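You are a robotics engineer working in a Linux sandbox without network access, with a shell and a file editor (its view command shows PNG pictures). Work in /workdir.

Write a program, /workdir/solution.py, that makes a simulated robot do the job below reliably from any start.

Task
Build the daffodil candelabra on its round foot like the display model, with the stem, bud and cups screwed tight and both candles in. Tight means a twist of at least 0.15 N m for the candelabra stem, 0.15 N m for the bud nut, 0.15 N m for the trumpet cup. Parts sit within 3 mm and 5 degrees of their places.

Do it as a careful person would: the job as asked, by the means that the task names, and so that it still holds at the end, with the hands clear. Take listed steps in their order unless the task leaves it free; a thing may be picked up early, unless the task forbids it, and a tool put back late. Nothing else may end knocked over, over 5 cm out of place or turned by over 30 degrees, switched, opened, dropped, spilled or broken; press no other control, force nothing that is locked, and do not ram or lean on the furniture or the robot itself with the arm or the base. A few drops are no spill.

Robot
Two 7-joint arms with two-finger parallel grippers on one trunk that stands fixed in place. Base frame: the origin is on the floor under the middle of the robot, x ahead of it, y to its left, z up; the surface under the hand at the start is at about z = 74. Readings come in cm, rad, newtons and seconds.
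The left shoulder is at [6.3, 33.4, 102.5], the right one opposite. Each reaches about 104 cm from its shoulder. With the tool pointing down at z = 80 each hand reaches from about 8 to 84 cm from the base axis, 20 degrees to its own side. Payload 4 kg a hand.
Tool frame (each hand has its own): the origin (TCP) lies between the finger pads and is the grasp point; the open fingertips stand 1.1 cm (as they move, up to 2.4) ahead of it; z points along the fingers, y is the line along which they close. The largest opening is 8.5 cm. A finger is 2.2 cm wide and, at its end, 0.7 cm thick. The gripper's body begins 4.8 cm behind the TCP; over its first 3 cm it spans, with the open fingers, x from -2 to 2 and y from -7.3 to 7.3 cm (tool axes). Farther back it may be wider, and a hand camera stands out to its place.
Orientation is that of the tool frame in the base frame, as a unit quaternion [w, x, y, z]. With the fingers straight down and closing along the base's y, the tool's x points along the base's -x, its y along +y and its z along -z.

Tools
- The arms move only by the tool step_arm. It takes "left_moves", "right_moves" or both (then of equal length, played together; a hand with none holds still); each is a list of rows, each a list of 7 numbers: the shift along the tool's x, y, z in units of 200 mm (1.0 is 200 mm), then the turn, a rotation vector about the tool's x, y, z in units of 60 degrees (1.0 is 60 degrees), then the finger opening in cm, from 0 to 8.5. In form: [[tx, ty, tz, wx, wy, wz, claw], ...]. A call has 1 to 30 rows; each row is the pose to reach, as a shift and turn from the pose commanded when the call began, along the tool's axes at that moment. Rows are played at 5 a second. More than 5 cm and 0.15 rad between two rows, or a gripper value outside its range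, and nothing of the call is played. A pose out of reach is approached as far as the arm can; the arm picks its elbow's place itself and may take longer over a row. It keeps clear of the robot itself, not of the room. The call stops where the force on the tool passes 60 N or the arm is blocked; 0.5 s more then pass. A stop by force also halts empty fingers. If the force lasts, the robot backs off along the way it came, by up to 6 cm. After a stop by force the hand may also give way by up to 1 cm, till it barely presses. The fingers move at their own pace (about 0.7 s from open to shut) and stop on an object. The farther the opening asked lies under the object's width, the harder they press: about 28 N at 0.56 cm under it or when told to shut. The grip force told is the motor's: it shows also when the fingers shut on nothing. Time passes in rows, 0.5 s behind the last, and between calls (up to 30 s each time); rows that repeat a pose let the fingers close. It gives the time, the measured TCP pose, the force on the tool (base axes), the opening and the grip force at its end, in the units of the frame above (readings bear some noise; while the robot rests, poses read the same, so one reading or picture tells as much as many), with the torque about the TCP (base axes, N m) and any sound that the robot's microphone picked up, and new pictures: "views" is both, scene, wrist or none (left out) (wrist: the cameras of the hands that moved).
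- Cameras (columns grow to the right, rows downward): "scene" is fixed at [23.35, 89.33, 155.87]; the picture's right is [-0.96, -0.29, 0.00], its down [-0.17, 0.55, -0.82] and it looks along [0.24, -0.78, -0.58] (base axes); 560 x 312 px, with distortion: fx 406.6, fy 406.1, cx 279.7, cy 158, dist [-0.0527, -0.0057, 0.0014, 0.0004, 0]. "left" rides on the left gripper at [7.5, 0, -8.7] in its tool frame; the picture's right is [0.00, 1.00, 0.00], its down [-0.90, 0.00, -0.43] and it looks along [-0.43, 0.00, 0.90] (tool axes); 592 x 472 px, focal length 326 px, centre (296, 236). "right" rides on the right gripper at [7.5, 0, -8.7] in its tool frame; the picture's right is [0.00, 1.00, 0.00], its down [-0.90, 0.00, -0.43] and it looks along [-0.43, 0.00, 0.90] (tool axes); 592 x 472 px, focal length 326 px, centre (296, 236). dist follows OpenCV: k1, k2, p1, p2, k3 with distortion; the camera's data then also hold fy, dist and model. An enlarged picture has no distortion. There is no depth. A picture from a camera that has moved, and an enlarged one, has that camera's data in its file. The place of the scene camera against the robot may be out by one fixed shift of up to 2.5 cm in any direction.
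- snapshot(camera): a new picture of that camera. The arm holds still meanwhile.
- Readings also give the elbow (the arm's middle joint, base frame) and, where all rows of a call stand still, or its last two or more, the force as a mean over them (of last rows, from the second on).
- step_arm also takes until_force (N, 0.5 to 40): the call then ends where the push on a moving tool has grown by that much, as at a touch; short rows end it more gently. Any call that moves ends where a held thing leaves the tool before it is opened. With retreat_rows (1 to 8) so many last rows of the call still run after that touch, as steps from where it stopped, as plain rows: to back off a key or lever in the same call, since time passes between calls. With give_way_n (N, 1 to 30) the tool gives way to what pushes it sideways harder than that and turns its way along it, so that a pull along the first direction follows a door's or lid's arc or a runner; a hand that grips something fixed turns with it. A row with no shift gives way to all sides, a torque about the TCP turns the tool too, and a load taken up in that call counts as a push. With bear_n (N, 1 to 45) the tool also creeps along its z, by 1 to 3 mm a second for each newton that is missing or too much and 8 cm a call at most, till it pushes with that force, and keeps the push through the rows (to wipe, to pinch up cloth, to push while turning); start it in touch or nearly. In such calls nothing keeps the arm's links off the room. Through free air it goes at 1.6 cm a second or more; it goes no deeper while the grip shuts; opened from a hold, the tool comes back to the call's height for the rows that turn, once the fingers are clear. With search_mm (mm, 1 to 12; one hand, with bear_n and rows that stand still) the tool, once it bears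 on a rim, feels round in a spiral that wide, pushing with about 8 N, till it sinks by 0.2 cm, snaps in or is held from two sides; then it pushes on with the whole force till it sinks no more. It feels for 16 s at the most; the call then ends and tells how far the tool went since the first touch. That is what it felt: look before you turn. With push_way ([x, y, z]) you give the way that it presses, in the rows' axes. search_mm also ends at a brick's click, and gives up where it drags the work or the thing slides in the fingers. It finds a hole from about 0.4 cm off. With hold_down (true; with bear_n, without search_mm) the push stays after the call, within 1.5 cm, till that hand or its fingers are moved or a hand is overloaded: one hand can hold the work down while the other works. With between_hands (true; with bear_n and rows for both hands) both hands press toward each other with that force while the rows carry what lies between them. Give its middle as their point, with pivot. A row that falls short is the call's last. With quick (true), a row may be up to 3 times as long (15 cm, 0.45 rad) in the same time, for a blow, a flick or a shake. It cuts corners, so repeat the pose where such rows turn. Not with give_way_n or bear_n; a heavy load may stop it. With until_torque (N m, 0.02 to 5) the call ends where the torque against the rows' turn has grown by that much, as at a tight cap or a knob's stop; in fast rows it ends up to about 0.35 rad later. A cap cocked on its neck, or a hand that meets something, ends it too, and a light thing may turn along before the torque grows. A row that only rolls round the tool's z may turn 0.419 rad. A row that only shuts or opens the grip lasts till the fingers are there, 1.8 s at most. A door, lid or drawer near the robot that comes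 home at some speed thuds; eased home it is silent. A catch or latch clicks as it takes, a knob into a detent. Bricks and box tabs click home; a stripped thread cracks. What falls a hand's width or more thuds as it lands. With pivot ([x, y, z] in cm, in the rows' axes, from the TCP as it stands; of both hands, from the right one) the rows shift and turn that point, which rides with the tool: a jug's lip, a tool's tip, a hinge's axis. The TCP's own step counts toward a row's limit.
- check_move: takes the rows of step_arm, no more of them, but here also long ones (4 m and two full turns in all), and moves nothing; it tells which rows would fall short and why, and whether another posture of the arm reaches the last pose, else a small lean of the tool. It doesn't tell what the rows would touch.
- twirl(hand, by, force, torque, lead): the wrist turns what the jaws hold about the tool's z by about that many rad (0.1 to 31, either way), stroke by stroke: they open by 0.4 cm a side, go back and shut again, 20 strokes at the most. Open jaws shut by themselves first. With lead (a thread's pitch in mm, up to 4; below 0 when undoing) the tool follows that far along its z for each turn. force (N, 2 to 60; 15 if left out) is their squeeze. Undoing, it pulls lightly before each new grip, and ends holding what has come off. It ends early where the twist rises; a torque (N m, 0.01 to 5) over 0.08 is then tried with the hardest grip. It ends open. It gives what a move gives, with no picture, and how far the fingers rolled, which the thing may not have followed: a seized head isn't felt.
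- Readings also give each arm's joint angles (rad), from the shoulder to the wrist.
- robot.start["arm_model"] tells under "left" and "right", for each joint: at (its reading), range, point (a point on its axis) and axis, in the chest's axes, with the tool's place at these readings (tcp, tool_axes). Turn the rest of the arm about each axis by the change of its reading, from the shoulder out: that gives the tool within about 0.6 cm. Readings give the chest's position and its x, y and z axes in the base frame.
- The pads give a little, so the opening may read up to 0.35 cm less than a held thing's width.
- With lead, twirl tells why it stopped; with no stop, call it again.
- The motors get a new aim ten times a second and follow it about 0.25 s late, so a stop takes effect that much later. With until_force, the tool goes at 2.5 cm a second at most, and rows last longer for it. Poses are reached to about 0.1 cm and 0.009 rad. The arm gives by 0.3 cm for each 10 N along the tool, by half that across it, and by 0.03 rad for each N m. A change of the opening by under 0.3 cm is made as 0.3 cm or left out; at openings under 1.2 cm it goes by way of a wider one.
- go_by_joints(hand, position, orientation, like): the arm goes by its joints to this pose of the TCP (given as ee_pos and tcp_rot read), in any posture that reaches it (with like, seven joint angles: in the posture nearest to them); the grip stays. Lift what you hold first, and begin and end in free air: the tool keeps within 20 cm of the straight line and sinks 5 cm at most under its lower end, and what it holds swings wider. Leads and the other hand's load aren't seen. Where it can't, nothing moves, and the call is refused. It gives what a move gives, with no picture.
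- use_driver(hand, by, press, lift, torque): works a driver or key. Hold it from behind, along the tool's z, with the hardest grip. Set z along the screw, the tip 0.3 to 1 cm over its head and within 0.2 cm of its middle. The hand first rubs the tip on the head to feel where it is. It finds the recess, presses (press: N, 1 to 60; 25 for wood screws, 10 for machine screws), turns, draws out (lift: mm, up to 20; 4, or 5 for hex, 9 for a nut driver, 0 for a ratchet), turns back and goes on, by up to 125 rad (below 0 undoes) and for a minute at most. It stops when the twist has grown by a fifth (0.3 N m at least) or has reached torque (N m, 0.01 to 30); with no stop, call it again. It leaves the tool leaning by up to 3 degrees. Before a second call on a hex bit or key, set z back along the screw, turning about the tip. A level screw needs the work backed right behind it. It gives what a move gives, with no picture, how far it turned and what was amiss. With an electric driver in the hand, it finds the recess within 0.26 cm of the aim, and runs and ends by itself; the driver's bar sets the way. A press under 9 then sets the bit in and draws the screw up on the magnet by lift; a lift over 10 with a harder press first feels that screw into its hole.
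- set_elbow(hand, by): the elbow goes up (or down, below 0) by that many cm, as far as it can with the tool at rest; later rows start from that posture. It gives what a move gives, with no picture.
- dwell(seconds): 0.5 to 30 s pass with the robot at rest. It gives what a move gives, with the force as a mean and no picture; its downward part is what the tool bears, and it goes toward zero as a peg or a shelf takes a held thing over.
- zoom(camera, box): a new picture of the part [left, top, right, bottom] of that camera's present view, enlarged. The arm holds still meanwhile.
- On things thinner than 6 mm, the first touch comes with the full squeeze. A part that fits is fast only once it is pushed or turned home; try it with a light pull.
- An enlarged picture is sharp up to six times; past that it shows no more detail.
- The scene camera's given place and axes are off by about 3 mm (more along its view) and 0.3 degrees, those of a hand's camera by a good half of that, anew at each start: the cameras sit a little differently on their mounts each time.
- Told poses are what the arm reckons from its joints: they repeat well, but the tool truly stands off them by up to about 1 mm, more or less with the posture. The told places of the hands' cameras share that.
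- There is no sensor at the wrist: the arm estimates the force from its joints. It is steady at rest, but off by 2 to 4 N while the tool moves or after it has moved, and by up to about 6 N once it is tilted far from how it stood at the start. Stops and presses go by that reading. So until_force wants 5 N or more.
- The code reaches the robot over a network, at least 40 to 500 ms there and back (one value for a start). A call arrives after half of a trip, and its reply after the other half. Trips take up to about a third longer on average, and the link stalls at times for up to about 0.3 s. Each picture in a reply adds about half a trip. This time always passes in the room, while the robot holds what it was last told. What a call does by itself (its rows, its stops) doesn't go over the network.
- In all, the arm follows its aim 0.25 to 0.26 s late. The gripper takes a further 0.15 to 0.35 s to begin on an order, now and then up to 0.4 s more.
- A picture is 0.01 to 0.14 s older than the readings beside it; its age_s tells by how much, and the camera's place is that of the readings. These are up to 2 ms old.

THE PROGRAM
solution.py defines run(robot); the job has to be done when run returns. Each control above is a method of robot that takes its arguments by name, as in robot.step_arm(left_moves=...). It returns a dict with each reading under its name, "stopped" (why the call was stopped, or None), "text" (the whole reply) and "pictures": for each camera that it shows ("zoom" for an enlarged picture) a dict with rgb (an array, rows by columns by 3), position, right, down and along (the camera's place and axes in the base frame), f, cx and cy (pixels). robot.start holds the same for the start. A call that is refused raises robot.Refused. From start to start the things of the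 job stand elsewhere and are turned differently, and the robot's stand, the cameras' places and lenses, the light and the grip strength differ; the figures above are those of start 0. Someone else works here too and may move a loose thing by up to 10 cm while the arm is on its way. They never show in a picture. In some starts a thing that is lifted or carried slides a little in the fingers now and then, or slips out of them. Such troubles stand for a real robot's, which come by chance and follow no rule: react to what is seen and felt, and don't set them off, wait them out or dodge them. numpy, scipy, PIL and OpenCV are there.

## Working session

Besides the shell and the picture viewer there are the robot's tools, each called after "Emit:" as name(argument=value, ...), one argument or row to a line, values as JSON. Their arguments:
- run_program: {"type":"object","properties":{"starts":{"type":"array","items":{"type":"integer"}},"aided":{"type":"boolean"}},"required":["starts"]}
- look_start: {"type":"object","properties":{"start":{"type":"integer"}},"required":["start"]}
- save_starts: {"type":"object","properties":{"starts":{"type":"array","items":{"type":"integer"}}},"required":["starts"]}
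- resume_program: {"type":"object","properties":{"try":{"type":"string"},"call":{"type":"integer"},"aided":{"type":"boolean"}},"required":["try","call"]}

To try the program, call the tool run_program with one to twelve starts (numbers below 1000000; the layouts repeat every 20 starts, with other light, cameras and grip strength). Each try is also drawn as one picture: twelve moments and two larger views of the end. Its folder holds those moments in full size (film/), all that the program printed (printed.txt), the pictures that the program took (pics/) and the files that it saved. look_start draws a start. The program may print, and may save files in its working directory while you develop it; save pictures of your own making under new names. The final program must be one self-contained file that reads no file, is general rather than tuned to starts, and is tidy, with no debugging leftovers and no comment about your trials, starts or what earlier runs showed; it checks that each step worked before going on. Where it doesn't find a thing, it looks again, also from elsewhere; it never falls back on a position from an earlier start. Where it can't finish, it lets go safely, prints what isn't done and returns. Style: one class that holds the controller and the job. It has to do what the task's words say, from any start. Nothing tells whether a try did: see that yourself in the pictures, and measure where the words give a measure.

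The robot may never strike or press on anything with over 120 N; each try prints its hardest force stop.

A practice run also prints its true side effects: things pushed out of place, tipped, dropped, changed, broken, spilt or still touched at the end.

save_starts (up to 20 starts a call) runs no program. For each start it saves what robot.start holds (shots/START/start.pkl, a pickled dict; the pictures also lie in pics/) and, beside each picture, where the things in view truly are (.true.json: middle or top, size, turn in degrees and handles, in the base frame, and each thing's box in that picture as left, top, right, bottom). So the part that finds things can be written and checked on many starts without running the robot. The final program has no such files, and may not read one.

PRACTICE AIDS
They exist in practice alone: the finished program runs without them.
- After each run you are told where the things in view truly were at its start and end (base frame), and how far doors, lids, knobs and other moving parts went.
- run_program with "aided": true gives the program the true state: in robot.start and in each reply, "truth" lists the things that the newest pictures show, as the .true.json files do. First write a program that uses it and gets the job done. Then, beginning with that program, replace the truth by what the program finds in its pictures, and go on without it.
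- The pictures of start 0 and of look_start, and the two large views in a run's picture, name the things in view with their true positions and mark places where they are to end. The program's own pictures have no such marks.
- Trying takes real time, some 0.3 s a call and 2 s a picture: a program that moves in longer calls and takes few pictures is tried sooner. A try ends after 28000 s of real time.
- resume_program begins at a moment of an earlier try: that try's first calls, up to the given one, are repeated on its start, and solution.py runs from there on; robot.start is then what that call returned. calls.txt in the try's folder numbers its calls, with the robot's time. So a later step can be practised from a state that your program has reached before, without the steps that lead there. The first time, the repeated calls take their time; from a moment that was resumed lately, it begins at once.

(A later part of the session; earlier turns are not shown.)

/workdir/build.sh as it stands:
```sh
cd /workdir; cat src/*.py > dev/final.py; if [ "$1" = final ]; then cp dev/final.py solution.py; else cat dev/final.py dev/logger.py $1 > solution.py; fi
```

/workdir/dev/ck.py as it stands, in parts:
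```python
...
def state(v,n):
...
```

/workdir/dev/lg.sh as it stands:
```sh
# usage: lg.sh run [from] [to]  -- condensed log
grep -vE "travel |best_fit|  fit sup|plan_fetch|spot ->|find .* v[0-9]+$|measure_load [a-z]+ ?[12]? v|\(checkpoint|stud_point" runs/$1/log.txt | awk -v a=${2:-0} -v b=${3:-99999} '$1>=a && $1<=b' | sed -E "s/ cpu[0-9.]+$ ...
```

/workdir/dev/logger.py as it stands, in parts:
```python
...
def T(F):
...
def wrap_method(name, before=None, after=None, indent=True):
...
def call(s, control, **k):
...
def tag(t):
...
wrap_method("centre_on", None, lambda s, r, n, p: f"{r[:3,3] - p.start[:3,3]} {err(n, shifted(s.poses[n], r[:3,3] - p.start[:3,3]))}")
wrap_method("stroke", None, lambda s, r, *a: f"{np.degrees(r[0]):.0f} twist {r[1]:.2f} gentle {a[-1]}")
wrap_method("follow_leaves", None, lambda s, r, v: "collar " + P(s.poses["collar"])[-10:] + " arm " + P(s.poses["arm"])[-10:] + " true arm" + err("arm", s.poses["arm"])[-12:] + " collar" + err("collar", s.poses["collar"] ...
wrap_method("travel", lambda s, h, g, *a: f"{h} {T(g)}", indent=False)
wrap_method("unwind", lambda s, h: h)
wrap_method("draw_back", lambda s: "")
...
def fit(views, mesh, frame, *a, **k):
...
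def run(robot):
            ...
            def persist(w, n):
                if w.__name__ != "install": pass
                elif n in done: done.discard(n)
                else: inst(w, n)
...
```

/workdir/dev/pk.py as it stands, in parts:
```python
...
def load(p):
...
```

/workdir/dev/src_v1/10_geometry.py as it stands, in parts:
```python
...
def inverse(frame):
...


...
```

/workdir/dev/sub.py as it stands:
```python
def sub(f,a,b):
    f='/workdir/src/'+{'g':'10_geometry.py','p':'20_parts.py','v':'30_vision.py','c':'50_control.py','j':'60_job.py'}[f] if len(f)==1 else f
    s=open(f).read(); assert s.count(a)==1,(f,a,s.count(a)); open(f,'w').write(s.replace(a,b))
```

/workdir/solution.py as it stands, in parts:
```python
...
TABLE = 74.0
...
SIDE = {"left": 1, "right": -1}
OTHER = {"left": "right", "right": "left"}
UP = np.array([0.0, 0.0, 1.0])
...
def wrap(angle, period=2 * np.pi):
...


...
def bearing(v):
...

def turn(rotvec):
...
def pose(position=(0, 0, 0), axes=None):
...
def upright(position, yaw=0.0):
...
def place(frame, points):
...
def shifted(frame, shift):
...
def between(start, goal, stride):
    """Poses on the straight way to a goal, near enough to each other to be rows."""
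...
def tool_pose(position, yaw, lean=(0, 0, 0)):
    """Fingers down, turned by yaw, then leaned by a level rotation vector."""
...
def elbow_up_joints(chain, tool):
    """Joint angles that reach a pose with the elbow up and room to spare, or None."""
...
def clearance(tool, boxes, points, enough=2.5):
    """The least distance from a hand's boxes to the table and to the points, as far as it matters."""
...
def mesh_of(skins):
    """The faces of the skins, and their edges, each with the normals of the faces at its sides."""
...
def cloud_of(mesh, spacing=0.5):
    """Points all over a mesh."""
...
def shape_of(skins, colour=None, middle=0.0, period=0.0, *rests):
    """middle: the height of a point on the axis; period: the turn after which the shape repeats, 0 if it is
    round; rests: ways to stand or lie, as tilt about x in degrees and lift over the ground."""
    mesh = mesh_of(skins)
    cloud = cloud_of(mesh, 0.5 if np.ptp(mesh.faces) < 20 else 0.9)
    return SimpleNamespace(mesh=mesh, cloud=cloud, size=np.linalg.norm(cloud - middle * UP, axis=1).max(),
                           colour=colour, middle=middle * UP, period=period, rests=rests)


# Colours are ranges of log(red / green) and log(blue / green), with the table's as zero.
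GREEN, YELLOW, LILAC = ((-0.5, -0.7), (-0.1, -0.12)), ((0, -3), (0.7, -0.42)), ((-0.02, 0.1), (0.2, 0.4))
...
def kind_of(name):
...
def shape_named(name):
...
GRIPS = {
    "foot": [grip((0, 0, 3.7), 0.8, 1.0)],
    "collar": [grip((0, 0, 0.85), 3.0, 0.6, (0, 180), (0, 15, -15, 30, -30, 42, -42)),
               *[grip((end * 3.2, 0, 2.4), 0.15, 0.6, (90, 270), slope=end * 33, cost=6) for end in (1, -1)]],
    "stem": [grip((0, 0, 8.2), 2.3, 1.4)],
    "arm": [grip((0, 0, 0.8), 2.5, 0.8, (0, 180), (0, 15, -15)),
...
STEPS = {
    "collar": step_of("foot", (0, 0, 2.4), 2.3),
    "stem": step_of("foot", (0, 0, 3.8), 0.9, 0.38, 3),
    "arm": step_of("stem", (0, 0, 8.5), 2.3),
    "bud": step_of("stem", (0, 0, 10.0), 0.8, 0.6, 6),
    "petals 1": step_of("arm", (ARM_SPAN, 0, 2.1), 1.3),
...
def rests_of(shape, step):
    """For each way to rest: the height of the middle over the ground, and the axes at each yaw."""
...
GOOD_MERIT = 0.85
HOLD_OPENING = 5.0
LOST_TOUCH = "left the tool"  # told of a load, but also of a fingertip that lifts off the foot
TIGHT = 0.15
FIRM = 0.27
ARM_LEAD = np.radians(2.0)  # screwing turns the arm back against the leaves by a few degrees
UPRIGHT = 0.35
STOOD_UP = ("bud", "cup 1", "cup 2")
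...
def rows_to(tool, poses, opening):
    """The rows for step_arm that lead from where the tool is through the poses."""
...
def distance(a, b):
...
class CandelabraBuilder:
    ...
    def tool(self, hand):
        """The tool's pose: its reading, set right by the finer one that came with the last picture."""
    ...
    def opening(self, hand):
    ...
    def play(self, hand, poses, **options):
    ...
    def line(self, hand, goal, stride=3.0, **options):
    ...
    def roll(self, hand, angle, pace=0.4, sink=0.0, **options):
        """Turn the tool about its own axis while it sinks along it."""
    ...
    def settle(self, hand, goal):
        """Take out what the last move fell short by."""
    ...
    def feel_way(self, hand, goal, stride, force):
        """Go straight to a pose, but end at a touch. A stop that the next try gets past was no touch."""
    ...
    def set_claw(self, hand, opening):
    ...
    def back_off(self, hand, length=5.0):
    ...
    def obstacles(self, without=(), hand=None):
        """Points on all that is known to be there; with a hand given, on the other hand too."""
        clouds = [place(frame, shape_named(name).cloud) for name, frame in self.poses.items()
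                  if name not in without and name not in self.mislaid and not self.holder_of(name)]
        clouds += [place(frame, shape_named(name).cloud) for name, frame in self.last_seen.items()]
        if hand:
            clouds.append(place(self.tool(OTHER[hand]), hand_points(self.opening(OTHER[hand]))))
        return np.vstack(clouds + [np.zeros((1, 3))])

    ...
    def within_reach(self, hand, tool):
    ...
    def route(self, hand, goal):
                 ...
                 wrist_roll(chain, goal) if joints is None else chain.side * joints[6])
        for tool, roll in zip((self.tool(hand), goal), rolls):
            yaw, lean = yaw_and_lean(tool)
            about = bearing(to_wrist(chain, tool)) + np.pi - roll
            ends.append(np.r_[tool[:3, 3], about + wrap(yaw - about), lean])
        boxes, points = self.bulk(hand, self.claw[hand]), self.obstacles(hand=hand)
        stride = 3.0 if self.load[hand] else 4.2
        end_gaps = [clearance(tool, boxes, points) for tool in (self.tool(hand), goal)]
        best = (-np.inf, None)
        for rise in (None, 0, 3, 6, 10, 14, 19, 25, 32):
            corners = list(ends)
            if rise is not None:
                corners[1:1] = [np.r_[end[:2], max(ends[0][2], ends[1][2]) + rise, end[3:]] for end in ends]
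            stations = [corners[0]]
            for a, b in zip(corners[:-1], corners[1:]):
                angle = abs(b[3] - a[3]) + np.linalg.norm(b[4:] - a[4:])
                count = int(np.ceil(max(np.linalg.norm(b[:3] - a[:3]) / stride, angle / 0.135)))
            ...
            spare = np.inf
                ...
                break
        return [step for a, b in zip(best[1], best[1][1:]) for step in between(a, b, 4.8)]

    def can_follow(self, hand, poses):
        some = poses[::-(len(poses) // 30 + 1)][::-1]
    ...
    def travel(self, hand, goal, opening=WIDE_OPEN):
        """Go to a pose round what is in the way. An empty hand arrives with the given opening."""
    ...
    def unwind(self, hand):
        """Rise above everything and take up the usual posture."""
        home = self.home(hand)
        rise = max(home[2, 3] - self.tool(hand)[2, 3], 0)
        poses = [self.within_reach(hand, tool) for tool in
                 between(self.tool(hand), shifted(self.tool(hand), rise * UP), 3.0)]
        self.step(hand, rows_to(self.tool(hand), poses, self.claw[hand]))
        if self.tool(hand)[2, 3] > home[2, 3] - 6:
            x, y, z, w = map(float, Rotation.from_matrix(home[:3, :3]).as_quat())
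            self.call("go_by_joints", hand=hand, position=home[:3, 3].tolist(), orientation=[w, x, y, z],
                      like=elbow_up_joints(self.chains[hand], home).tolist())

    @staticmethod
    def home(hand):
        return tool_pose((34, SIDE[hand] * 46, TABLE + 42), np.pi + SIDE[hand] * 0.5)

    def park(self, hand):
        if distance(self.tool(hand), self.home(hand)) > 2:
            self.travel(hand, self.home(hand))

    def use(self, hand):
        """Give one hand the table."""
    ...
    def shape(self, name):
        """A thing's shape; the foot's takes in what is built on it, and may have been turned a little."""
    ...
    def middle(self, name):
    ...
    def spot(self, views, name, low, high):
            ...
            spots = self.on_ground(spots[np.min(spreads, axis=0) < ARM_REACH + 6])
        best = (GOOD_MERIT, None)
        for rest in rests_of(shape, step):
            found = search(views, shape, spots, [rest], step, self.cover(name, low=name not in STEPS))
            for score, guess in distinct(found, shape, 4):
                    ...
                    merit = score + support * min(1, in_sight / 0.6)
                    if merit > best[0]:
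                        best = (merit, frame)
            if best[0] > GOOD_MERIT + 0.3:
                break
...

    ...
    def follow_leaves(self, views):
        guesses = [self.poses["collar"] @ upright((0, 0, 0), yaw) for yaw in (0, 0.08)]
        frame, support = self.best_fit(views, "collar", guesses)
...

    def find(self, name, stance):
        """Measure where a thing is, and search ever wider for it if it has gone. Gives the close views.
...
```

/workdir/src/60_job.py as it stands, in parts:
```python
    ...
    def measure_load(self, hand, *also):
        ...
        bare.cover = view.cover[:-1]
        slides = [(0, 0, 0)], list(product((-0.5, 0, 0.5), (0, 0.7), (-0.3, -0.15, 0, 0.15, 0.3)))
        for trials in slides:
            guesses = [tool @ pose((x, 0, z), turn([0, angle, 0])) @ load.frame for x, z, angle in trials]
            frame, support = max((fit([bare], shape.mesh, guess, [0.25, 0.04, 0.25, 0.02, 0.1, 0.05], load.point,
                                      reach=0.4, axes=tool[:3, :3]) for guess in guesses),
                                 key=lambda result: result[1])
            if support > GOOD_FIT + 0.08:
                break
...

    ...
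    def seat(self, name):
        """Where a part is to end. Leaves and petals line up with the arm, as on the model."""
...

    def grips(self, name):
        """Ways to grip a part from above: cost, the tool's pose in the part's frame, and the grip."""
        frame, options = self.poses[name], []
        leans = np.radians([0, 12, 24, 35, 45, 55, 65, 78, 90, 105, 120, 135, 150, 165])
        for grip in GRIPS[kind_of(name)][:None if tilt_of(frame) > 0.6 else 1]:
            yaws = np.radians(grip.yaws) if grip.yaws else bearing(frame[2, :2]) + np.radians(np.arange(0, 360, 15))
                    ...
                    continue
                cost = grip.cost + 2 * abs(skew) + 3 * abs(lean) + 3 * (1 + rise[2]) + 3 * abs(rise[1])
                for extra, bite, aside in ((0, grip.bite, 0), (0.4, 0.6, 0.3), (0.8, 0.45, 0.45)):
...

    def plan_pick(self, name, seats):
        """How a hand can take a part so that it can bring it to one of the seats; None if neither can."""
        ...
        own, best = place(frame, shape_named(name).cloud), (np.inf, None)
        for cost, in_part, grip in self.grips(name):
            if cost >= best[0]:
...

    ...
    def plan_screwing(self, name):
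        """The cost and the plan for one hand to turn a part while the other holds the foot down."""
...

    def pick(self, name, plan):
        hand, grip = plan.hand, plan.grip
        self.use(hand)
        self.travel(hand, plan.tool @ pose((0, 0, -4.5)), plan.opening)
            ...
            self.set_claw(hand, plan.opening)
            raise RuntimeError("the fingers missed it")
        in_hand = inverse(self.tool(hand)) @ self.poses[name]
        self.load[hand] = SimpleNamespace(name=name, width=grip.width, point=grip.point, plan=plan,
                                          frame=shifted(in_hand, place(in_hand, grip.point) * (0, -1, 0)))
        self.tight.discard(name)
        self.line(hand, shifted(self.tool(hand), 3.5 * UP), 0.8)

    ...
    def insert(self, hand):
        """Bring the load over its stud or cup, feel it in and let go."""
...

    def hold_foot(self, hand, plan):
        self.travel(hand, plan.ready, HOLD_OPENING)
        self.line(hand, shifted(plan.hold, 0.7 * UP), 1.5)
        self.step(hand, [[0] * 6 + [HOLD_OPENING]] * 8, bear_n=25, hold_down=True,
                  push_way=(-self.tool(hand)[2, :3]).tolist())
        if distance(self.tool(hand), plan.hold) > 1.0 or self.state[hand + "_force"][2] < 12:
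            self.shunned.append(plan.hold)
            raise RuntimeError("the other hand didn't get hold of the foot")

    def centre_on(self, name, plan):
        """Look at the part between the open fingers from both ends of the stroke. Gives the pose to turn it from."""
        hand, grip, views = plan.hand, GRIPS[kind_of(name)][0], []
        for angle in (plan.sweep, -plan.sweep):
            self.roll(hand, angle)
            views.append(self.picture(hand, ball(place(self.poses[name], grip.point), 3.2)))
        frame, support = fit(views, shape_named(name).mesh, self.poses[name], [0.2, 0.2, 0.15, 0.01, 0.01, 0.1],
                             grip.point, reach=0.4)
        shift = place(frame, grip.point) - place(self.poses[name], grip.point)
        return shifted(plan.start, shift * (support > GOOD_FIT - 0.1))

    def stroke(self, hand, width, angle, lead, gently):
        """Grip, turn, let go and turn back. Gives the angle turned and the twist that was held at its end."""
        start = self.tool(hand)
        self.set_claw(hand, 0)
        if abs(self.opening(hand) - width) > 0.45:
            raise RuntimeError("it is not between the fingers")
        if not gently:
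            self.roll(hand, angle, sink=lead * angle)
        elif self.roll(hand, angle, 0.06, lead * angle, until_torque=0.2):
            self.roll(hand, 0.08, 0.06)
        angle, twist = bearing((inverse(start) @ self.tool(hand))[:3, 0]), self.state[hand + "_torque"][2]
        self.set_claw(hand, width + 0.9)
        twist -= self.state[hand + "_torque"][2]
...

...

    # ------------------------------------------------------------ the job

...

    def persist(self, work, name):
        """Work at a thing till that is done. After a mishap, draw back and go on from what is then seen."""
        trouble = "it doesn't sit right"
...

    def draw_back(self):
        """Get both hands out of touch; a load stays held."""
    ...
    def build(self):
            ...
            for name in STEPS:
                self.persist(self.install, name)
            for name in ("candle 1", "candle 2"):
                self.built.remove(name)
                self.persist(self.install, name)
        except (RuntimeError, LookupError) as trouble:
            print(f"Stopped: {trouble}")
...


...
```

```bash
cd /workdir && cp -r src src_bak_014 && python - <<'E'
import sys; sys.path.insert(0,'dev')
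from sub import sub
# --- denser rims for obstacles
sub('p','''    mesh = mesh_of(skins)
    cloud = cloud_of(mesh, 0.5 if np.ptp(mesh.faces) < 20 else 0.9)
    return SimpleNamespace(mesh=mesh, cloud=cloud, size=np.linalg.norm(cloud - middle * UP, axis=1).max(),
                           colour=colour, middle=middle * UP, period=period, rests=rests)
''','''    mesh = mesh_of(skins)
    cloud = cloud_of(mesh, 0.5 if np.ptp(mesh.faces) < 20 else 0.9)
    rims = [np.linspace(a, b, int(np.linalg.norm(b - a) / 0.25)) for a, b in mesh.edges[mesh.sharp]
            if np.linalg.norm(b - a) > 5 and 1 < a[2] == b[2] <= 5]
    return SimpleNamespace(mesh=mesh, cloud=cloud, solid=np.vstack([cloud, *rims]), colour=colour, period=period,
                           size=np.linalg.norm(cloud - middle * UP, axis=1).max(), middle=middle * UP, rests=rests)
''')
sub('c','''        clouds = [place(frame, shape_named(name).cloud) for name, frame in self.poses.items()''',
'''        clouds = [place(frame, shape_named(name).solid) for name, frame in self.poses.items()''')
sub('j','cost = grip.cost + 2 * abs(skew) + 3','cost = grip.cost + 5 * skew ** 2 + 3')
# --- home, park, unwind
sub('c','''HOLD_OPENING = 5.0
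''','''HOME_JOINTS = (-0.8, 0.33, -0.75, 1.3, 0.2, 1.6, 0.0)  # the elbow up and out
HOLD_OPENING = 5.0
''')
sub('c','''        rise = max(home[2, 3] - self.tool(hand)[2, 3], 0)
        poses = [self.within_reach(hand, tool) for tool in
                 between(self.tool(hand), shifted(self.tool(hand), rise * UP), 3.0)]
        self.step(hand, rows_to(self.tool(hand), poses, self.claw[hand]))
        if self.tool(hand)[2, 3] > home[2, 3] - 6:
            x, y, z, w = map(float, Rotation.from_matrix(home[:3, :3]).as_quat())
            self.call("go_by_joints", hand=hand, position=home[:3, 3].tolist(), orientation=[w, x, y, z],
                      like=elbow_up_joints(self.chains[hand], home).tolist())

    @staticmethod
    def home(hand):
        return tool_pose((34, SIDE[hand] * 46, TABLE + 42), np.pi + SIDE[hand] * 0.5)

    def park(self, hand):
        if distance(self.tool(hand), self.home(hand)) > 2:
            self.travel(hand, self.home(hand))
''','''        for elbow in (0, -10, 15):
            rise = home[2, 3] - self.tool(hand)[2, 3]
            if rise > 1:
                if elbow:
                    self.call("set_elbow", hand=hand, by=elbow)
                poses = [self.within_reach(hand, tool) for tool in
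                         between(self.tool(hand), shifted(self.tool(hand), (rise + 3) * UP), 3.0)]
                self.step(hand, rows_to(self.tool(hand), poses, self.claw[hand]))
        if self.tool(hand)[2, 3] > home[2, 3] - 7:
            x, y, z, w = map(float, Rotation.from_matrix(home[:3, :3]).as_quat())
            self.call("go_by_joints", hand=hand, position=home[:3, 3].tolist(), orientation=[w, x, y, z],
                      like=list(HOME_JOINTS))

    @staticmethod
    def home(hand):
        return tool_pose((50, SIDE[hand] * 44, TABLE + 39), np.pi + SIDE[hand] * 0.3)

    def park(self, hand):
        if distance(self.tool(hand), self.home(hand)) > 2:
            self.travel(hand, self.home(hand))
            if np.abs(np.subtract(self.state[hand + "_joint angles"], HOME_JOINTS))[:3].max() > 0.6:
                with suppress(RuntimeError):
                    self.unwind(hand)
''')
# --- route
sub('c','''        best = (-np.inf, None)
        for rise in (None, 0, 3, 6, 10, 14, 19, 25, 32):
            corners = list(ends)
            if rise is not None:
                corners[1:1] = [np.r_[end[:2], max(ends[0][2], ends[1][2]) + rise, end[3:]] for end in ends]
            stations = [corners[0]]
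''','''        retreats = [np.r_[-tool[:3, 2], 0, 0, 0, 0] * (tool[2, 2] > -0.95) for tool in (self.tool(hand), goal)]
        best = (-np.inf, None)
        for back, rise in product((0, 8, 16) if np.any(retreats) else (0,), (None, 0, 3, 6, 10, 14, 19, 25, 32)):
            backed = [end + back * retreat for end, retreat in zip(ends, retreats)]
            raised = [np.r_[end[:2], max(backed[0][2], backed[1][2]) + rise, end[3:]]
                      for end in backed if rise is not None]
            corners = [ends[0], backed[0], *raised, backed[1], ends[1]]
            stations = [corners[0]]
''')
sub('c','''                break
        return [step for a, b in zip(best[1], best[1][1:]) for step in between(a, b, 4.8)]
''','''                break
        if best[0] < 0 and min(clearance(tool, boxes, points) for tool in best[1]) < min(0, *end_gaps) - 0.1:
            self.shunned.append(goal)
            raise RuntimeError(f"the {hand} hand's way is blocked")
        return [step for a, b in zip(best[1], best[1][1:]) for step in between(a, b, 4.8)]
''')
# --- twins
sub('c','''        best = (GOOD_MERIT, None)
        for rest in rests_of(shape, step):
''','''        twins = [self.middle(other) for other in self.poses.keys() - self.mislaid - {name}
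                 if kind_of(other) == kind_of(name)]
        best = (GOOD_MERIT, None)
        for rest in rests_of(shape, step):
''')
sub('c','''                    if merit > best[0]:
                        best = (merit, frame)
''','''                    if merit > best[0] and all(np.linalg.norm(place(frame, shape.middle) - twin) > 2 for twin in twins):
                        best = (merit, frame)
''')
sub('c','np.radians(2.0)  # screwing','np.radians(2.5)  # screwing')
sub('c','for yaw in (0, 0.08)]','for yaw in (0, 0.1, 0.2, 0.3, -0.1, -0.2)]')
sub('c','FIRM = 0.27','FIRM = 0.26')
# --- load measure
sub('j','''        slides = [(0, 0, 0)], list(product((-0.5, 0, 0.5), (0, 0.7), (-0.3, -0.15, 0, 0.15, 0.3)))
        for trials in slides:
            guesses = [tool @ pose((x, 0, z), turn([0, angle, 0])) @ load.frame for x, z, angle in trials]
''','''        slides = ([(0, 0, 0)], product((-0.5, 0, 0.5), (0, 0.7), (-0.3, -0.15, 0, 0.15, 0.3)),
                  product((-0.4, 0.4), (0, 0.7), (-0.6, -0.45, 0.45, 0.6)))
        pinch, fits = place(load.frame, load.point), []
        for trials in slides:
            guesses = [tool @ pose(pinch + (x, 0, z), turn([0, angle, 0])) @ shifted(load.frame, -pinch)
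                       for x, z, angle in trials]
''')
sub('j','''            frame, support = max((fit([bare], shape.mesh, guess, [0.25, 0.04, 0.25, 0.02, 0.1, 0.05], load.point,
                                      reach=0.4, axes=tool[:3, :3]) for guess in guesses),
                                 key=lambda result: result[1])
''','''            fits += [fit([bare], shape.mesh, guess, [0.25, 0.04, 0.25, 0.02, 0.1, 0.05], load.point, reach=0.4,
                         axes=tool[:3, :3]) for guess in guesses]
            frame, support = max(fits, key=lambda result: result[1])
''')
# --- screwing
s=open('src/60_job.py').read()
a=s.index('    def hold_foot('); b=s.index('    def centre_on(')
s=s[:a]+'''    def hold_foot(self, hand, plan):
        self.travel(hand, plan.ready, HOLD_OPENING)
        self.line(hand, shifted(plan.hold, 0.7 * UP), 1.5)
        self.step(hand, [[0] * 6 + [HOLD_OPENING]] * 8, bear_n=25, hold_down=True,
                  push_way=(-self.tool(hand)[2, :3]).tolist())
        if distance(self.tool(hand), plan.hold) > 1.0 or self.state[hand + "_force"][2] < 12:
            self.shunned.append(plan.hold)
            raise RuntimeError("the other hand didn't get hold of the foot")

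    def take_up_stance(self, name):
        """Centre one hand's open fingers on a threaded part and hold the foot down with the other. Gives the plan."""
        plan = self.plan_screwing(name)[1]
        if plan is None:
            raise RuntimeError("there is no room to turn it and hold the foot")
        self.use(plan.hand)
        self.travel(plan.hand, shifted(plan.start, 4.5 * UP), GRIPS[kind_of(name)][0].width + 1.6)
        self.feel_way(plan.hand, plan.start, 1.0, 10)
        if distance(self.tool(plan.hand), plan.start) > 0.6:
            raise RuntimeError("the fingers didn't get round it")
        self.hold_foot(OTHER[plan.hand], plan)
        plan.start = self.centre_on(name, plan)
        self.settle(plan.hand, plan.start)
        return plan

    def leave_stance(self, plan):
        holder = OTHER[plan.hand]
        self.step(holder, rows_to(self.tool(holder), [shifted(self.tool(holder), 2.0 * UP)], HOLD_OPENING))
        self.line(holder, plan.ready, 1.5)
        self.park(holder)
        self.back_off(plan.hand)

'''+s[b:]
a=s.index('    def stroke('); b=s.index('    # ------------------------------------------------------------ the job')
s=s[:a]+'''    def stroke(self, hand, width, angle, lead=0.0, push=0.0):
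        """Grip, turn, let go and turn back. Gives the angle turned and the twist that was held at its end.

        With a push, the turn is slow and goes only that much further once it meets resistance."""
        start = self.tool(hand)
        self.set_claw(hand, 0)
        if abs(self.opening(hand) - width) > 0.45:
            raise RuntimeError("it is not between the fingers")
        if not push:
            self.roll(hand, angle, sink=lead * angle)
        elif self.roll(hand, angle, 0.06, lead * angle, until_torque=0.2):
            self.roll(hand, push, 0.06)
        angle, twist = bearing((inverse(start) @ self.tool(hand))[:3, 0]), self.state[hand + "_torque"][2]
        self.set_claw(hand, width + 0.9)
        twist -= self.state[hand + "_torque"][2]
        self.roll(hand, -angle)
        return angle, twist

    def screw(self, name):
        """Run a part down its thread and tighten it. True if it was felt to be tight.

        It is tight after two firm twists, or where weak fingers keep slipping on it at a twist that will do.
        The stem need only be snug, since the bud's twist goes through the stem's thread too."""
        plan, step, width = self.take_up_stance(name), STEPS[name], GRIPS[kind_of(name)][0].width
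        hand, thread = plan.hand, 2 * np.pi * step.turns
        lead, first = step.drop / thread, self.turned.get(name, thread)
        turned, twists, tight = first, [], False
        while not tight and turned < max(thread, first) + 5 * np.pi and len(twists) < 24:
            if turned < thread - 1.6:
                turned += self.stroke(hand, width, min(plan.sweep, thread - 1.0 - turned), lead)[0]
            else:
                angle, twist = self.stroke(hand, width, min(plan.sweep, 1.7), lead * (turned < thread),
                                           min(0.07 + 0.015 * len(twists), 0.17))
                turned += angle
                twists.append(twist)
                snug = turned > max(thread, first) + 2 and max(twists[-3:]) >= TIGHT
                slipping = len(twists) >= 8 and np.median(twists[-5:]) > TIGHT + 0.01
                tight = sum(sorted(twists)[-2:]) >= 2 * FIRM or slipping or snug and name == "stem"
            self.turned[name] = turned
            centred = shifted(plan.start, -lead * (min(turned, thread) - min(first, thread)) * UP)
            if not tight and distance(self.tool(hand), centred) > 0.12:
                self.line(hand, centred)
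        self.poses[name] = pose(self.seat(name)[:3, 3], self.poses[name][:3, :3])
        self.leave_stance(plan)
        return tight

    def loosen(self, name):
        self.tight.discard(name)
        plan = self.take_up_stance(name)
        self.turned[name] = 2 * np.pi * STEPS[name].turns
        self.roll(plan.hand, EASE)
        self.stroke(plan.hand, GRIPS[kind_of(name)][0].width, -EASE)
        self.leave_stance(plan)

    def swing_arm(self, angle):
        """Turn the loose arm on the stem, by one of its ends."""
        self.find("foot", lambda: (self.active, self.middle("arm"), 7, None))
        before = self.poses["arm"]
        plan = self.plan_pick("arm", [before @ upright((0, 0, 0), angle)], GRIPS["arm"][1:])
        if plan is None:
            raise RuntimeError("there is no way to grip the arm")
        self.grasp("arm", plan)
        in_arm = inverse(before) @ self.tool(plan.hand)
        self.play(plan.hand, [before @ upright((0, 0, 0), share * angle) @ in_arm for share in np.linspace(0.1, 1, 10)])
        self.poses["arm"] = before @ upright((0, 0, 0), angle)
        self.set_claw(plan.hand, plan.opening)
        self.back_off(plan.hand)

'''+s[b:]
open('src/60_job.py','w').write(s)
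sub('c','ARM_LEAD =','EASE = 0.6\nARM_LEAD =')
sub('j','''    def grips(self, name):
''','''    def grips(self, name, grips=None):
''')
sub('j','for grip in GRIPS[kind_of(name)][:None if','for grip in grips or GRIPS[kind_of(name)][:None if')
sub('j','def plan_pick(self, name, seats):','def plan_pick(self, name, seats, grips=None):')
sub('j','in self.grips(name):','in self.grips(name, grips):')
sub('j','''    def pick(self, name, plan):
        hand, grip = plan.hand, plan.grip
''','''    def grasp(self, name, plan):
        """Close the fingers on a part, after a last look at it."""
        hand, grip = plan.hand, plan.grip
''')
sub('j','''            raise RuntimeError("the fingers missed it")
''','''            raise RuntimeError("the fingers missed it")

    def pick(self, name, plan):
        hand, grip = plan.hand, plan.grip
        self.grasp(name, plan)
''')
sub('j','''    def persist(self, work, name):
''','''    def line_up(self):
        """Tightening the bud can drag the arm out of line with the leaves: ease the bud, set that right, tighten."""
        for _ in range(3):
            skew = wrap(bearing(self.poses["arm"][:3, 0]) - bearing(self.poses["collar"][:3, 0]), np.pi)
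            if abs(skew) < IN_LINE:
                return
            self.built.remove("bud")
            try:
                self.loosen("bud")
                self.swing_arm(-skew)
            except RuntimeError as mishap:
                print(f"arm: {mishap}")
                self.draw_back()
            self.persist(self.install, "bud")

    def persist(self, work, name):
''')
sub('j','''                self.persist(self.install, name)
            for name in ("candle 1", "candle 2"):
''','''                self.persist(self.install, name)
                if name == "bud":
                    self.line_up()
            for name in ("candle 1", "candle 2"):
''')
sub('c','UPRIGHT = 0.35','IN_LINE = np.radians(3.5)\nUPRIGHT = 0.35')
sub('dev/logger.py','''f"{np.degrees(r[0]):.0f} twist {r[1]:.2f} gentle {a[-1]}")''','''f"{np.degrees(r[0]):.0f} twist {r[1]:.2f} gentle {len(a) > 4}")''')
sub('dev/logger.py','''wrap_method("travel", lambda s, h, g, *a: f"{h} {T(g)}", indent=False)''','''wrap_method("travel", lambda s, h, g, *a: f"{h} {T(g)} from q{np.array(s.state[h + '_joint angles'])}", indent=False)
wrap_method("loosen", tag("loosen"))
wrap_method("swing_arm", lambda s, a: tag("swing")(s, "arm") + f" {np.degrees(a):.1f}")''')
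sub('dev/logger.py','''wrap_method("unwind", lambda s, h: h)''','''wrap_method("unwind", lambda s, h: f"{h} {T(s.tool(h))} q{np.array(s.state[h + '_joint angles'])}", lambda s, r, h: f"q{np.array(s.state[h + '_joint angles'])}")''')
sub('dev/logger.py','''                elif n in done: done.discard(n)''','''                elif n in done and n in b.built: done.discard(n)''')
E
cat > dev/mkresume.py <<'E'
import sys,zlib,base64
r,n=sys.argv[1],int(sys.argv[2])
open('/workdir/dev/res.py','w').write(f"_L.resume=({n},{base64.b64encode(zlib.compress(open(f'/workdir/runs/{r}/ck{n:04d}.pkl','rb').read()))!r})\n")
E
python dev/mkresume.py 014_start9 506 && bash build.sh dev/res.py && wc -c dev/res.py && python -c "import ast;ast.parse(open('solution.py').read())"; sed -n 500,508p runs/014_start9/calls.txt; grep -n "checkpoint" runs/014_start2/log.txt | grep bud
```

```text
4508 dev/res.py
500 832.1 s step_arm
501 833.2 s step_arm
502 835.4 s step_arm
503 835.6 s check_move
504 842.1 s step_arm
505 843.4 s step_arm
506 844.9 s step_arm
507 845.1 s check_move
508 846.2 s step_arm
246: 360.7 #241  height_on_seat bud v47 (checkpoint 241)
283: 402.9 #273  height_on_seat bud v56 (checkpoint 273)
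324: 575.2 #370  height_on_seat bud v62 (checkpoint 370)
```

Emit:
resume_program(
  try="014_start9",
  call=506,
  aided=true,
)

```text
start 9: the program ran to its end; ended at 2264 s after 957 calls; force stops 0; side effects: none; picture: runs/016_start9/film.png
truly, at the start (base frame, cm): candelabra foot middle [33.3, -1.8, 76.3], turned 102.0 degrees; leaf collar middle [48.4, -2.5, 76.1], turned 36.0 degrees; candelabra arm middle [44.2, 26.1, 78.6], turned -70.0 degrees; petal ring middle [31.8, -17.7, 77.0], turned -86.0 degrees; lilac candle middle [51.5, -19.3, 79.8], turned -71.0 degrees; petal ring middle [32.4, -27.2, 77.0], turned -86.0 degrees; lilac candle middle [53.6, -25.6, 79.8], turned -71.0 degrees; candelabra stem middle [32.7, 29.9, 80.8], turned -70.0 degrees; bud nut middle [58.1, -10.4, 75.2], turned 166.0 degrees; trumpet cup middle [40.7, -17.1, 77.3], turned -86.0 degrees; trumpet cup middle [60.3, -20.0, 75.9], turned 91.0 degrees; finished display model middle [69.6, 10.7, 92.1], turned -67.0 degrees; display riser middle [69.6, 10.7, 76.5], turned -67.0 degrees; parts board middle [40.0, 24.6, 76.4], turned -70.0 degrees; candle block middle [52.5, -22.5, 75.3], turned -71.0 degrees; parts board middle [36.7, -24.4, 75.5], turned -86.0 degrees
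truly, at the end (base frame, cm): candelabra foot middle [33.2, -5.3, 76.3], turned 85.0 degrees; leaf collar middle [33.3, -5.4, 78.5], turned -51.0 degrees; candelabra arm middle [33.3, -5.3, 87.1], turned -74.0 degrees; petal ring middle [30.9, 2.3, 88.7], turned 105.0 degrees; lilac candle middle [35.5, -13.0, 95.1], turned -62.0 degrees; petal ring middle [35.4, -13.0, 88.7], turned -133.0 degrees; lilac candle middle [31.0, 2.4, 95.1], turned -31.0 degrees; candelabra stem middle [33.2, -5.3, 83.2], turned -145.0 degrees; bud nut middle [33.2, -5.3, 89.8], turned -172.0 degrees; trumpet cup middle [35.5, -13.0, 90.7], turned -83.0 degrees; trumpet cup middle [31.0, 2.4, 90.7], turned 119.0 degrees; candle block middle [52.5, -22.4, 75.3], turned -71.0 degrees; parts board middle [39.9, 24.6, 76.4], turned -70.0 degrees
The candelabra is built.
```

```bash
cd /workdir && W=190 bash dev/lg.sh 016_start9 | grep -vE "step .*until_torque|match ->" | head -120
```

```text
 846.1 #507 persist =========== install bud
 848.5 #509 unwind left [ 49.97 44.1 113.07] y-163 l0 q[ 0.09 0.35 0.52 1.19 -0.17 1.64 0.1 ]
 853.1 #510 go_by_joints left None
 853.1 #510 unwind -> q[-0.62 0.4 -0.63 1.16 0.24 1.65 -0.25]
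 858.5 #519 follow_leaves -> collar y-47 t0.0 arm y-60 t0.0 true arm1] y-60.0 t0 collar5] y-47.0 t0
 858.5 #519 height_on_seat -> -0.01633490316442021 [33.22 -4.71 87.74] y90 t0.0 ERR[0.12 0.09 0.04] true [33.1, -4.8, 89.8] y-156.0 t0
 858.5 #519 loosen bud v5
 866.9 #522 step right {'until_force': 10} [33.2 -4.64 91.13] y-54 l0 F [0.3, 0.6, 1.3] tz 0.16 w 4.2 
 866.9 #522 hold_foot left [36.33 -1.01 76.79] y50 l62 | right [33.22 -4.71 91.12] y-54 l0 sweep 150
 877.2 #526 step left {'bear_n': 25, 'hold_down': True} [36.41 -1.03 76.86] y50 l63 F [-1.3, 4.0, 23.8] tz 0.27 w 5.15 
 877.2 #526 hold_foot -> [ 0.08 -0.02 0.07]
 882.9 #530 centre_on -> [-0.02 -0.01 -0.01] ERR[0.1 0.08 0.03] true [33.1, -4.8, 89.8] y-156.0 t0
 891.1 #537 stroke -> -35 twist -0.06 gentle False
 892.1 #538 step left {} [36.3 -1.03 77.57] y50 l62 F [1.1, 0.9, -2.3] tz -0.07 w 5.04 stopped in row 1 (left hand): the held thing left the tool 
 903.1 #543 swing_arm arm v7 12.6
 908.6 #552 follow_leaves -> collar y-47 t0.0 arm y-43 t0.0 true arm1] y-43.0 t0 collar5] y-47.0 t0
 918.0 #556 step right {'until_force': 10} [27.37 0.72 89.82] y-133 l0 F [-0.1, 0.2, 0.3] tz 0.06 w 4.0 
 925.0 #560 persist =========== install bud
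 930.0 #569 follow_leaves -> collar y-47 t0.0 arm y-30 t0.0 true arm1] y-30.0 t0 collar5] y-47.0 t0
 930.0 #569 height_on_seat -> -0.0343770684016107 [33.26 -4.73 87.82] y109 t0.0 ERR[0.16 0.07 0.12] true [33.1, -4.8, 89.8] y-122.0 t0
 930.0 #569 screw bud v16
 939.4 #572 step right {'until_force': 10} [33.25 -4.85 91.24] y-54 l0 F [0.5, -0.3, 0.9] tz 0.04 w 4.23 
 939.4 #572 hold_foot left [36.36 -1.04 76.87] y50 l62 | right [33.26 -4.73 91.2 ] y-54 l0 sweep 150
 949.6 #576 step left {'bear_n': 25, 'hold_down': True} [36.41 -1.09 76.86] y50 l63 F [0.1, 4.7, 23.5] tz 0.39 w 5.24 
 949.6 #576 hold_foot -> [ 0.05 -0.05 -0.01]
 955.0 #580 centre_on -> [-0.02 -0.02 -0.05] ERR[0.13 0.04 0.08] true [33.1, -4.8, 89.8] y-122.0 t0
 964.5 #587 stroke -> 18 twist 0.03 gentle True
 971.2 #593 stroke -> 10 twist 0.12 gentle True
 977.2 #598 stroke -> 11 twist 0.10 gentle True
 983.7 #604 stroke -> 8 twist 0.16 gentle True
 989.6 #609 stroke -> 8 twist 0.10 gentle True
 998.4 #615 stroke -> 27 twist 0.10 gentle True
1004.1 #620 stroke -> 9 twist 0.07 gentle True
1011.3 #625 stroke -> 23 twist 0.06 gentle True
1017.1 #630 stroke -> 11 twist 0.11 gentle True
1022.7 #635 stroke -> 11 twist 0.13 gentle True
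1029.6 #641 stroke -> 10 twist 0.16 gentle True
1036.6 #647 stroke -> 13 twist 0.16 gentle True
1043.3 #652 stroke -> 17 twist 0.11 gentle True
1051.7 #657 stroke -> 31 twist 0.19 gentle True
1058.4 #663 stroke -> 11 twist 0.17 gentle True
1065.3 #669 stroke -> 11 twist 0.11 gentle True
1071.3 #674 stroke -> 13 twist 0.13 gentle True
1078.0 #680 stroke -> 11 twist 0.09 gentle True
1083.7 #685 stroke -> 14 twist 0.15 gentle True
1090.3 #691 stroke -> 10 twist 0.09 gentle True
1096.2 #696 stroke -> 11 twist 0.06 gentle True
1103.6 #702 stroke -> 17 twist 0.11 gentle True
1110.5 #708 stroke -> 13 twist 0.12 gentle True
1118.6 #714 stroke -> 24 twist 0.14 gentle True
1120.6 #716 step left {} [36.33 -1.02 77.46] y50 l62 F [-1.8, 1.9, -2.0] tz 0.45 w 5.04 stopped in row 1 (left hand): the held thing left the tool 
1131.6 #721 screw -> False turned 2504
1136.7 #730 follow_leaves -> collar y-85 t0.0 arm y-68 t0.0 true arm1] y-68.0 t0 collar5] y-50.0 t0
1136.7 #730 height_on_seat -> -0.038303054516845236 [33.2 -4.88 87.85] y71 t0.0 ERR[0.1 0.12 0.15] true [33.1, -5.0, 89.8] y-164.0 t0
1136.7 #730 screw bud v22
1145.9 #733 step right {'until_force': 10} [33.2 -4.81 91.26] y-54 l1 F [-0.2, 0.0, 0.6] tz 0.21 w 4.2 
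1145.9 #733 hold_foot left [36.16 -1.35 77.03] y50 l56 | right [33.2 -4.88 91.24] y-54 l0 sweep 150
1155.9 #737 step left {'bear_n': 25, 'hold_down': True} [36.2 -1.34 76.98] y50 l57 F [0.3, 6.0, 25.2] tz 0.33 w 5.24 
1155.9 #737 hold_foot -> [ 0.04 0.01 -0.05]
1161.5 #741 centre_on -> [-0.01 -0.03 -0.14] ERR[0.09 0.08 0.02] true [33.1, -5.0, 89.8] y-164.0 t0
1169.9 #748 stroke -> 4 twist 0.12 gentle True
1175.2 #753 stroke -> 6 twist 0.11 gentle True
1183.7 #759 stroke -> 23 twist 0.18 gentle True
1189.2 #764 stroke -> 7 twist 0.07 gentle True
1195.2 #769 stroke -> 9 twist 0.30 gentle True
1201.8 #775 stroke -> 9 twist 0.22 gentle True
1202.8 #776 step left {} [36.12 -1.29 77.69] y50 l56 F [-0.4, 1.8, -2.3] tz 0.29 w 5.04 stopped in row 1 (left hand): the held thing left the tool 
1213.5 #781 screw -> True turned 2562
1218.7 #790 follow_leaves -> collar y-87 t0.0 arm y-69 t0.0 true arm1] y-69.0 t0 collar5] y-50.0 t0
1218.7 #790 height_on_seat -> -0.01867302580119201 [33.19 -4.94 87.77] y70 t0.0 ERR[0.09 0.06 0.07] true [33.1, -5.0, 89.8] y-166.0 t0
1218.7 #790 loosen bud v28
1228.1 #793 step right {'until_force': 10} [33.17 -4.93 91.14] y-54 l0 F [1.4, -0.1, 0.0] tz 0.08 w 4.23 
1228.1 #793 hold_foot left [36.29 -1.24 76.82] y50 l62 | right [33.19 -4.94 91.15] y-54 l0 sweep 150
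1238.3 #797 step left {'bear_n': 25, 'hold_down': True} [36.35 -1.24 76.86] y50 l63 F [-0.1, 2.4, 24.8] tz 0.24 w 5.15 
1238.3 #797 hold_foot -> [0.05 0.01 0.04]
1243.8 #801 centre_on -> [ 0. -0.03 -0.03] ERR[0.1 0.03 0.04] true [33.1, -5.0, 89.8] y-166.0 t0
1251.6 #808 stroke -> -35 twist -0.05 gentle False
1263.4 #814 swing_arm arm v30 -17.2
1269.0 #823 follow_leaves -> collar y-86 t0.0 arm y-69 t0.0 true arm1] y-69.0 t0 collar5] y-50.0 t0
1279.2 #827 step right {'until_force': 10} [ 36.1 -12.42 89.88] y-159 l0 F [0.1, -0.1, 0.0] tz 0.13 w 4.03 
1286.1 #831 persist =========== install bud
1291.2 #840 follow_leaves -> collar y-62 t0.0 arm y-81 t0.0 true arm1] y-81.0 t0 collar5] y-62.0 t0
1291.2 #840 height_on_seat -> -0.02970479935690662 [32.61 -5.17 87.79] y76 t0.0 ERR[0.21 0.03 0.09] true [32.4, -5.2, 89.8] y-177.0 t0
1291.2 #840 screw bud v39
1302.5 #843 step right {'until_force': 10} [32.65 -5.14 91.14] y-53 l0 F [0.8, 0.5, 0.1] tz 0.13 w 4.23 
1302.5 #843 hold_foot left [35.72 -1.48 76.84] y50 l62 | right [32.61 -5.17 91.17] y-54 l0 sweep 150
1312.8 #847 step left {'bear_n': 25, 'hold_down': True} [35.78 -1.55 76.84] y50 l63 F [-0.6, 4.3, 24.5] tz 0.51 w 5.21 
1312.8 #847 hold_foot -> [ 0.06 -0.07 0. ]
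1318.2 #851 centre_on -> [-0.06 -0.03 -0.05] ERR[ 0.05 -0. 0.04] true [32.5, -5.2, 89.8] y-177.0 t0
1326.1 #858 stroke -> 7 twist 0.30 gentle True
1331.7 #863 stroke -> 7 twist 0.19 gentle True
1337.6 #868 stroke -> 7 twist 0.20 gentle True
1343.3 #873 stroke -> 10 twist 0.21 gentle True
1350.4 #879 stroke -> 10 twist 0.15 gentle True
1362.2 #883 stroke -> 97 twist 0.25 gentle True
1363.3 #884 step left {} [35.72 -1.57 77.45] y50 l62 F [-0.5, 2.7, -3.9] tz 0.37 w 5.04 stopped in row 1 (left hand): the held thing left the tool 
1374.1 #889 screw -> True turned 2297
1379.4 #898 follow_leaves -> collar y-62 t0.0 arm y-84 t0.0 true arm1] y-84.0 t0 collar5] y-62.0 t0
1379.4 #898 height_on_seat -> -0.027608521568481592 [32.49 -5.2 87.79] y73 t0.0 ERR[0.09 0.1 0.09] true [32.4, -5.3, 89.8] y179.0 t0
1379.4 #898 loosen bud v45
1388.4 #901 step right {'until_force': 10} [32.48 -5.14 91.2 ] y-54 l0 F [0.8, -1.6, 0.2] tz 0.06 w 4.2 
1388.4 #901 hold_foot left [35.59 -1.51 76.84] y50 l62 | right [32.49 -5.2 91.17] y-53 l0 sweep 150
1398.7 #905 step left {'bear_n': 25, 'hold_down': True} [35.65 -1.53 76.85] y49 l63 F [1.4, 3.3, 25.8] tz -0.09 w 5.24 
1398.7 #905 hold_foot -> [ 0.06 -0.02 0.01]
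1404.1 #909 centre_on -> [ 0.04 -0.05 -0.08] ERR[0.12 0.05 0.01] true [32.4, -5.3, 89.8] y179.0 t0
1412.1 #916 stroke -> -34 twist -0.11 gentle False
1413.1 #917 step left {} [35.55 -1.5 77.51] y50 l62 F [0.3, 0.5, -3.5] tz 0.08 w 5.04 stopped in row 1 (left hand): the held thing left the tool 
1424.1 #922 swing_arm arm v47 21.4
1429.8 #931 follow_leaves -> collar y-62 t0.0 arm y-83 t0.0 true arm1] y-83.0 t0 collar5] y-62.0 t0
1440.0 #935 step right {'until_force': 10} [ 33.37 -13.2 89.84] y-173 l0 F [1.4, -0.4, 0.6] tz 0.24 w 4.0 
1447.0 #939 persist =========== install bud
1451.8 #948 follow_leaves -> collar y-48 t0.0 arm y-68 t0.0 true arm1] y-68.0 t0 collar5] y-48.0 t0
1451.8 #948 height_on_seat -> -0.029150707729286296 [33.42 -4.96 87.83] y68 t0.0 ERR[0.12 0.04 0.13] true [33.3, -5.0, 89.8] y-166.0 t0
1451.8 #948 screw bud v56
1462.4 #951 step right {'until_force': 10} [33.46 -5.02 91.2 ] y-54 l0 F [0.1, 0.0, 0.0] tz 0.28 w 4.23 
1462.4 #951 hold_foot left [36.52 -1.26 76.88] y50 l62 | right [33.42 -4.96 91.21] y-54 l0 sweep 150
1472.6 #955 step left {'bear_n': 25, 'hold_down': True} [36.6 -1.27 76.84] y50 l63 F [0.1, 2.2, 24.3] tz 0.24 w 5.15 
1472.6 #955 hold_foot -> [ 0.08 -0. -0.03]
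1478.2 #959 centre_on -> [-0.05 -0.03 -0.07] ERR[0.07 0.01 0.05] true [33.3, -5.0, 89.8] y-166.0 t0
1494.6 #965 stroke -> 97 twist 0.12 gentle True
```

```bash
cd /workdir && cat > dev/yaws.py <<'E'
import sys,glob,pickle,numpy as np
N={'foot':'candelabra foot','collar':'leaf collar','stem':'candelabra stem','arm':'candelabra arm','bud':'bud nut'}
w=lambda x:(x+180)%360-180
last=None
for f in sorted(glob.glob(sys.argv[1]+'/v*.pkl')):
    d=pickle.load(open(f,'rb'))
    if not d['truth']: continue
    y={k:next((t['yaw'] for t in d['truth'] if t['name']==n),np.nan) for k,n in N.items()}
    if np.isnan(list(y.values())).any() or 'arm' not in d['built']: continue
    row=(y['foot'],w(y['collar']-y['foot']),w(y['stem']-y['foot']),w(y['arm']-y['stem']),w(y['bud']-y['stem']),w(y['arm']-y['collar']))
    if last is None or np.abs(np.subtract(row,last)).max()>1: print(f.split('/')[-1][:-4].ljust(22),d['t'],'foot %4.0f collar/foot %4.0f stem/foot %4.0f arm/stem %4.0f bud/stem %4.0f skew %4.0f'%row); last=row
E
python dev/yaws.py runs/014_start9; echo; python dev/yaws.py runs/016_start9; echo;  python dev/yaws.py runs/014_start2; W=190 bash dev/lg.sh 016_start9 1470 | grep -E "stroke|screw" | cut -c1-80
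```

```text
v057_find_bud          582.7 foot   89 collar/foot -134 stem/foot  138 arm/stem   91 bud/stem  -33 skew    3
v060_find_foot         597.6 foot   89 collar/foot -134 stem/foot  138 arm/stem   91 bud/stem   -4 skew    3
v072_find_foot         847.9 foot   87 collar/foot -134 stem/foot  136 arm/stem   77 bud/stem  -19 skew  -13
v136_find_foot         1353.5 foot   85 collar/foot -133 stem/foot  136 arm/stem   77 bud/stem  -18 skew  -14

v001_find_foot         856.2 foot   87 collar/foot -134 stem/foot  136 arm/stem   77 bud/stem  -19 skew  -13
v007_find_foot         906.4 foot   87 collar/foot -134 stem/foot  153 arm/stem   77 bud/stem  -15 skew    4
v012_find_foot         927.6 foot   87 collar/foot -134 stem/foot  166 arm/stem   77 bud/stem  -15 skew   17
v018_find_foot         1134.4 foot   86 collar/foot -136 stem/foot  132 arm/stem   74 bud/stem  -22 skew  -18
v035_find_foot         1288.9 foot   74 collar/foot -136 stem/foot  131 arm/stem   74 bud/stem  -22 skew  -19
v041_find_foot         1377.1 foot   73 collar/foot -135 stem/foot  131 arm/stem   72 bud/stem  -25 skew  -22
v052_find_foot         1449.5 foot   88 collar/foot -136 stem/foot  130 arm/stem   74 bud/stem  -24 skew  -20
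v058_find_foot         1594.8 foot   87 collar/foot -136 stem/foot  128 arm/stem   72 bud/stem  -27 skew  -24
v090_find_foot         1835.2 foot   86 collar/foot -136 stem/foot  130 arm/stem   71 bud/stem  -28 skew  -23

v047_find_bud          370.8 foot -180 collar/foot    0 stem/foot   39 arm/stem  -37 bud/stem -151 skew    2
v050_find_foot         387.5 foot -180 collar/foot    0 stem/foot   39 arm/stem  -37 bud/stem -121 skew    2
v056_find_foot         405.6 foot  180 collar/foot    0 stem/foot   39 arm/stem  -37 bud/stem -121 skew    2
v062_find_foot         577.9 foot -180 collar/foot    0 stem/foot   33 arm/stem  -37 bud/stem -138 skew   -4
v088_find_foot         664.7 foot  180 collar/foot    0 stem/foot   33 arm/stem  -37 bud/stem -138 skew   -4
v094_find_foot         796.1 foot -180 collar/foot    0 stem/foot   33 arm/stem  -38 bud/stem -138 skew   -5
v126_find_foot         1010.0 foot  180 collar/foot   -1 stem/foot   33 arm/stem  -39 bud/stem -138 skew   -5
1494.6 #965 stroke -> 97 twist 0.12 gentle True
1500.3 #970 stroke -> 5 twist 0.13 gentle True
1509.3 #975 stroke -> 42 twist 0.18 gentle True
1515.1 #980 stroke -> 7 twist 0.12 gentle True
1520.6 #985 stroke -> 8 twist 0.16 gentle True
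1526.8 #990 stroke -> 14 twist 0.18 gentle True
1533.7 #996 stroke -> 12 twist 0.11 gentle True
1540.4 #1002 stroke -> 10 twist 0.08 gentle True
1547.0 #1008 stroke -> 11 twist 0.12 gentle True
1556.6 #1013 stroke -> 46 twist 0.26 gentle True
1562.4 #1018 stroke -> 11 twist 0.19 gentle True
1568.1 #1023 stroke -> 10 twist 0.15 gentle True
1574.0 #1028 stroke -> 14 twist 0.05 gentle True
1579.9 #1033 stroke -> 11 twist 0.18 gentle True
1591.8 #1039 screw -> True turned 2459
1696.2 #1126 screw cup 1 v88
1734.5 #1143 stroke -> 151 twist 0.04 gentle False
1743.0 #1147 stroke -> 150 twist -0.03 gentle False
1750.8 #1151 stroke -> 151 twist -0.09 gentle False
1759.3 #1155 stroke -> 151 twist 0.04 gentle False
1767.3 #1159 stroke -> 151 twist 0.13 gentle False
1776.5 #1163 stroke -> 150 twist 0.11 gentle False
1783.2 #1167 stroke -> 120 twist -0.02 gentle False
1790.6 #1172 stroke -> 25 twist 0.01 gentle True
1803.0 #1177 stroke -> 91 twist 0.22 gentle True
1811.7 #1182 stroke -> 32 twist 0.19 gentle True
1820.0 #1187 stroke -> 28 twist 0.30 gentle True
1831.9 #1193 screw -> True turned 1200
1969.6 #1285 screw cup 2 v120
2009.4 #1302 stroke -> 150 twist 0.04 gentle False
2017.9 #1306 stroke -> 150 twist -0.08 gentle False
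2027.1 #1311 stroke -> 150 twist -0.01 gentle False
2035.7 #1315 stroke -> 151 twist -0.04 gentle False
2044.1 #1319 stroke -> 150 twist -0.03 gentle False
2053.8 #1323 stroke -> 150 twist -0.05 gentle False
2064.1 #1328 stroke -> 121 twist 0.00 gentle False
2075.7 #1332 stroke -> 97 twist 0.22 gentle True
2082.0 #1337 stroke -> 10 twist 0.17 gentle True
2088.4 #1342 stroke -> 14 twist 0.24 gentle True
2094.4 #1347 stroke -> 9 twist 0.12 gentle True
2100.9 #1352 stroke -> 17 twist 0.29 gentle True
2112.7 #1358 screw -> True turned 1171
```

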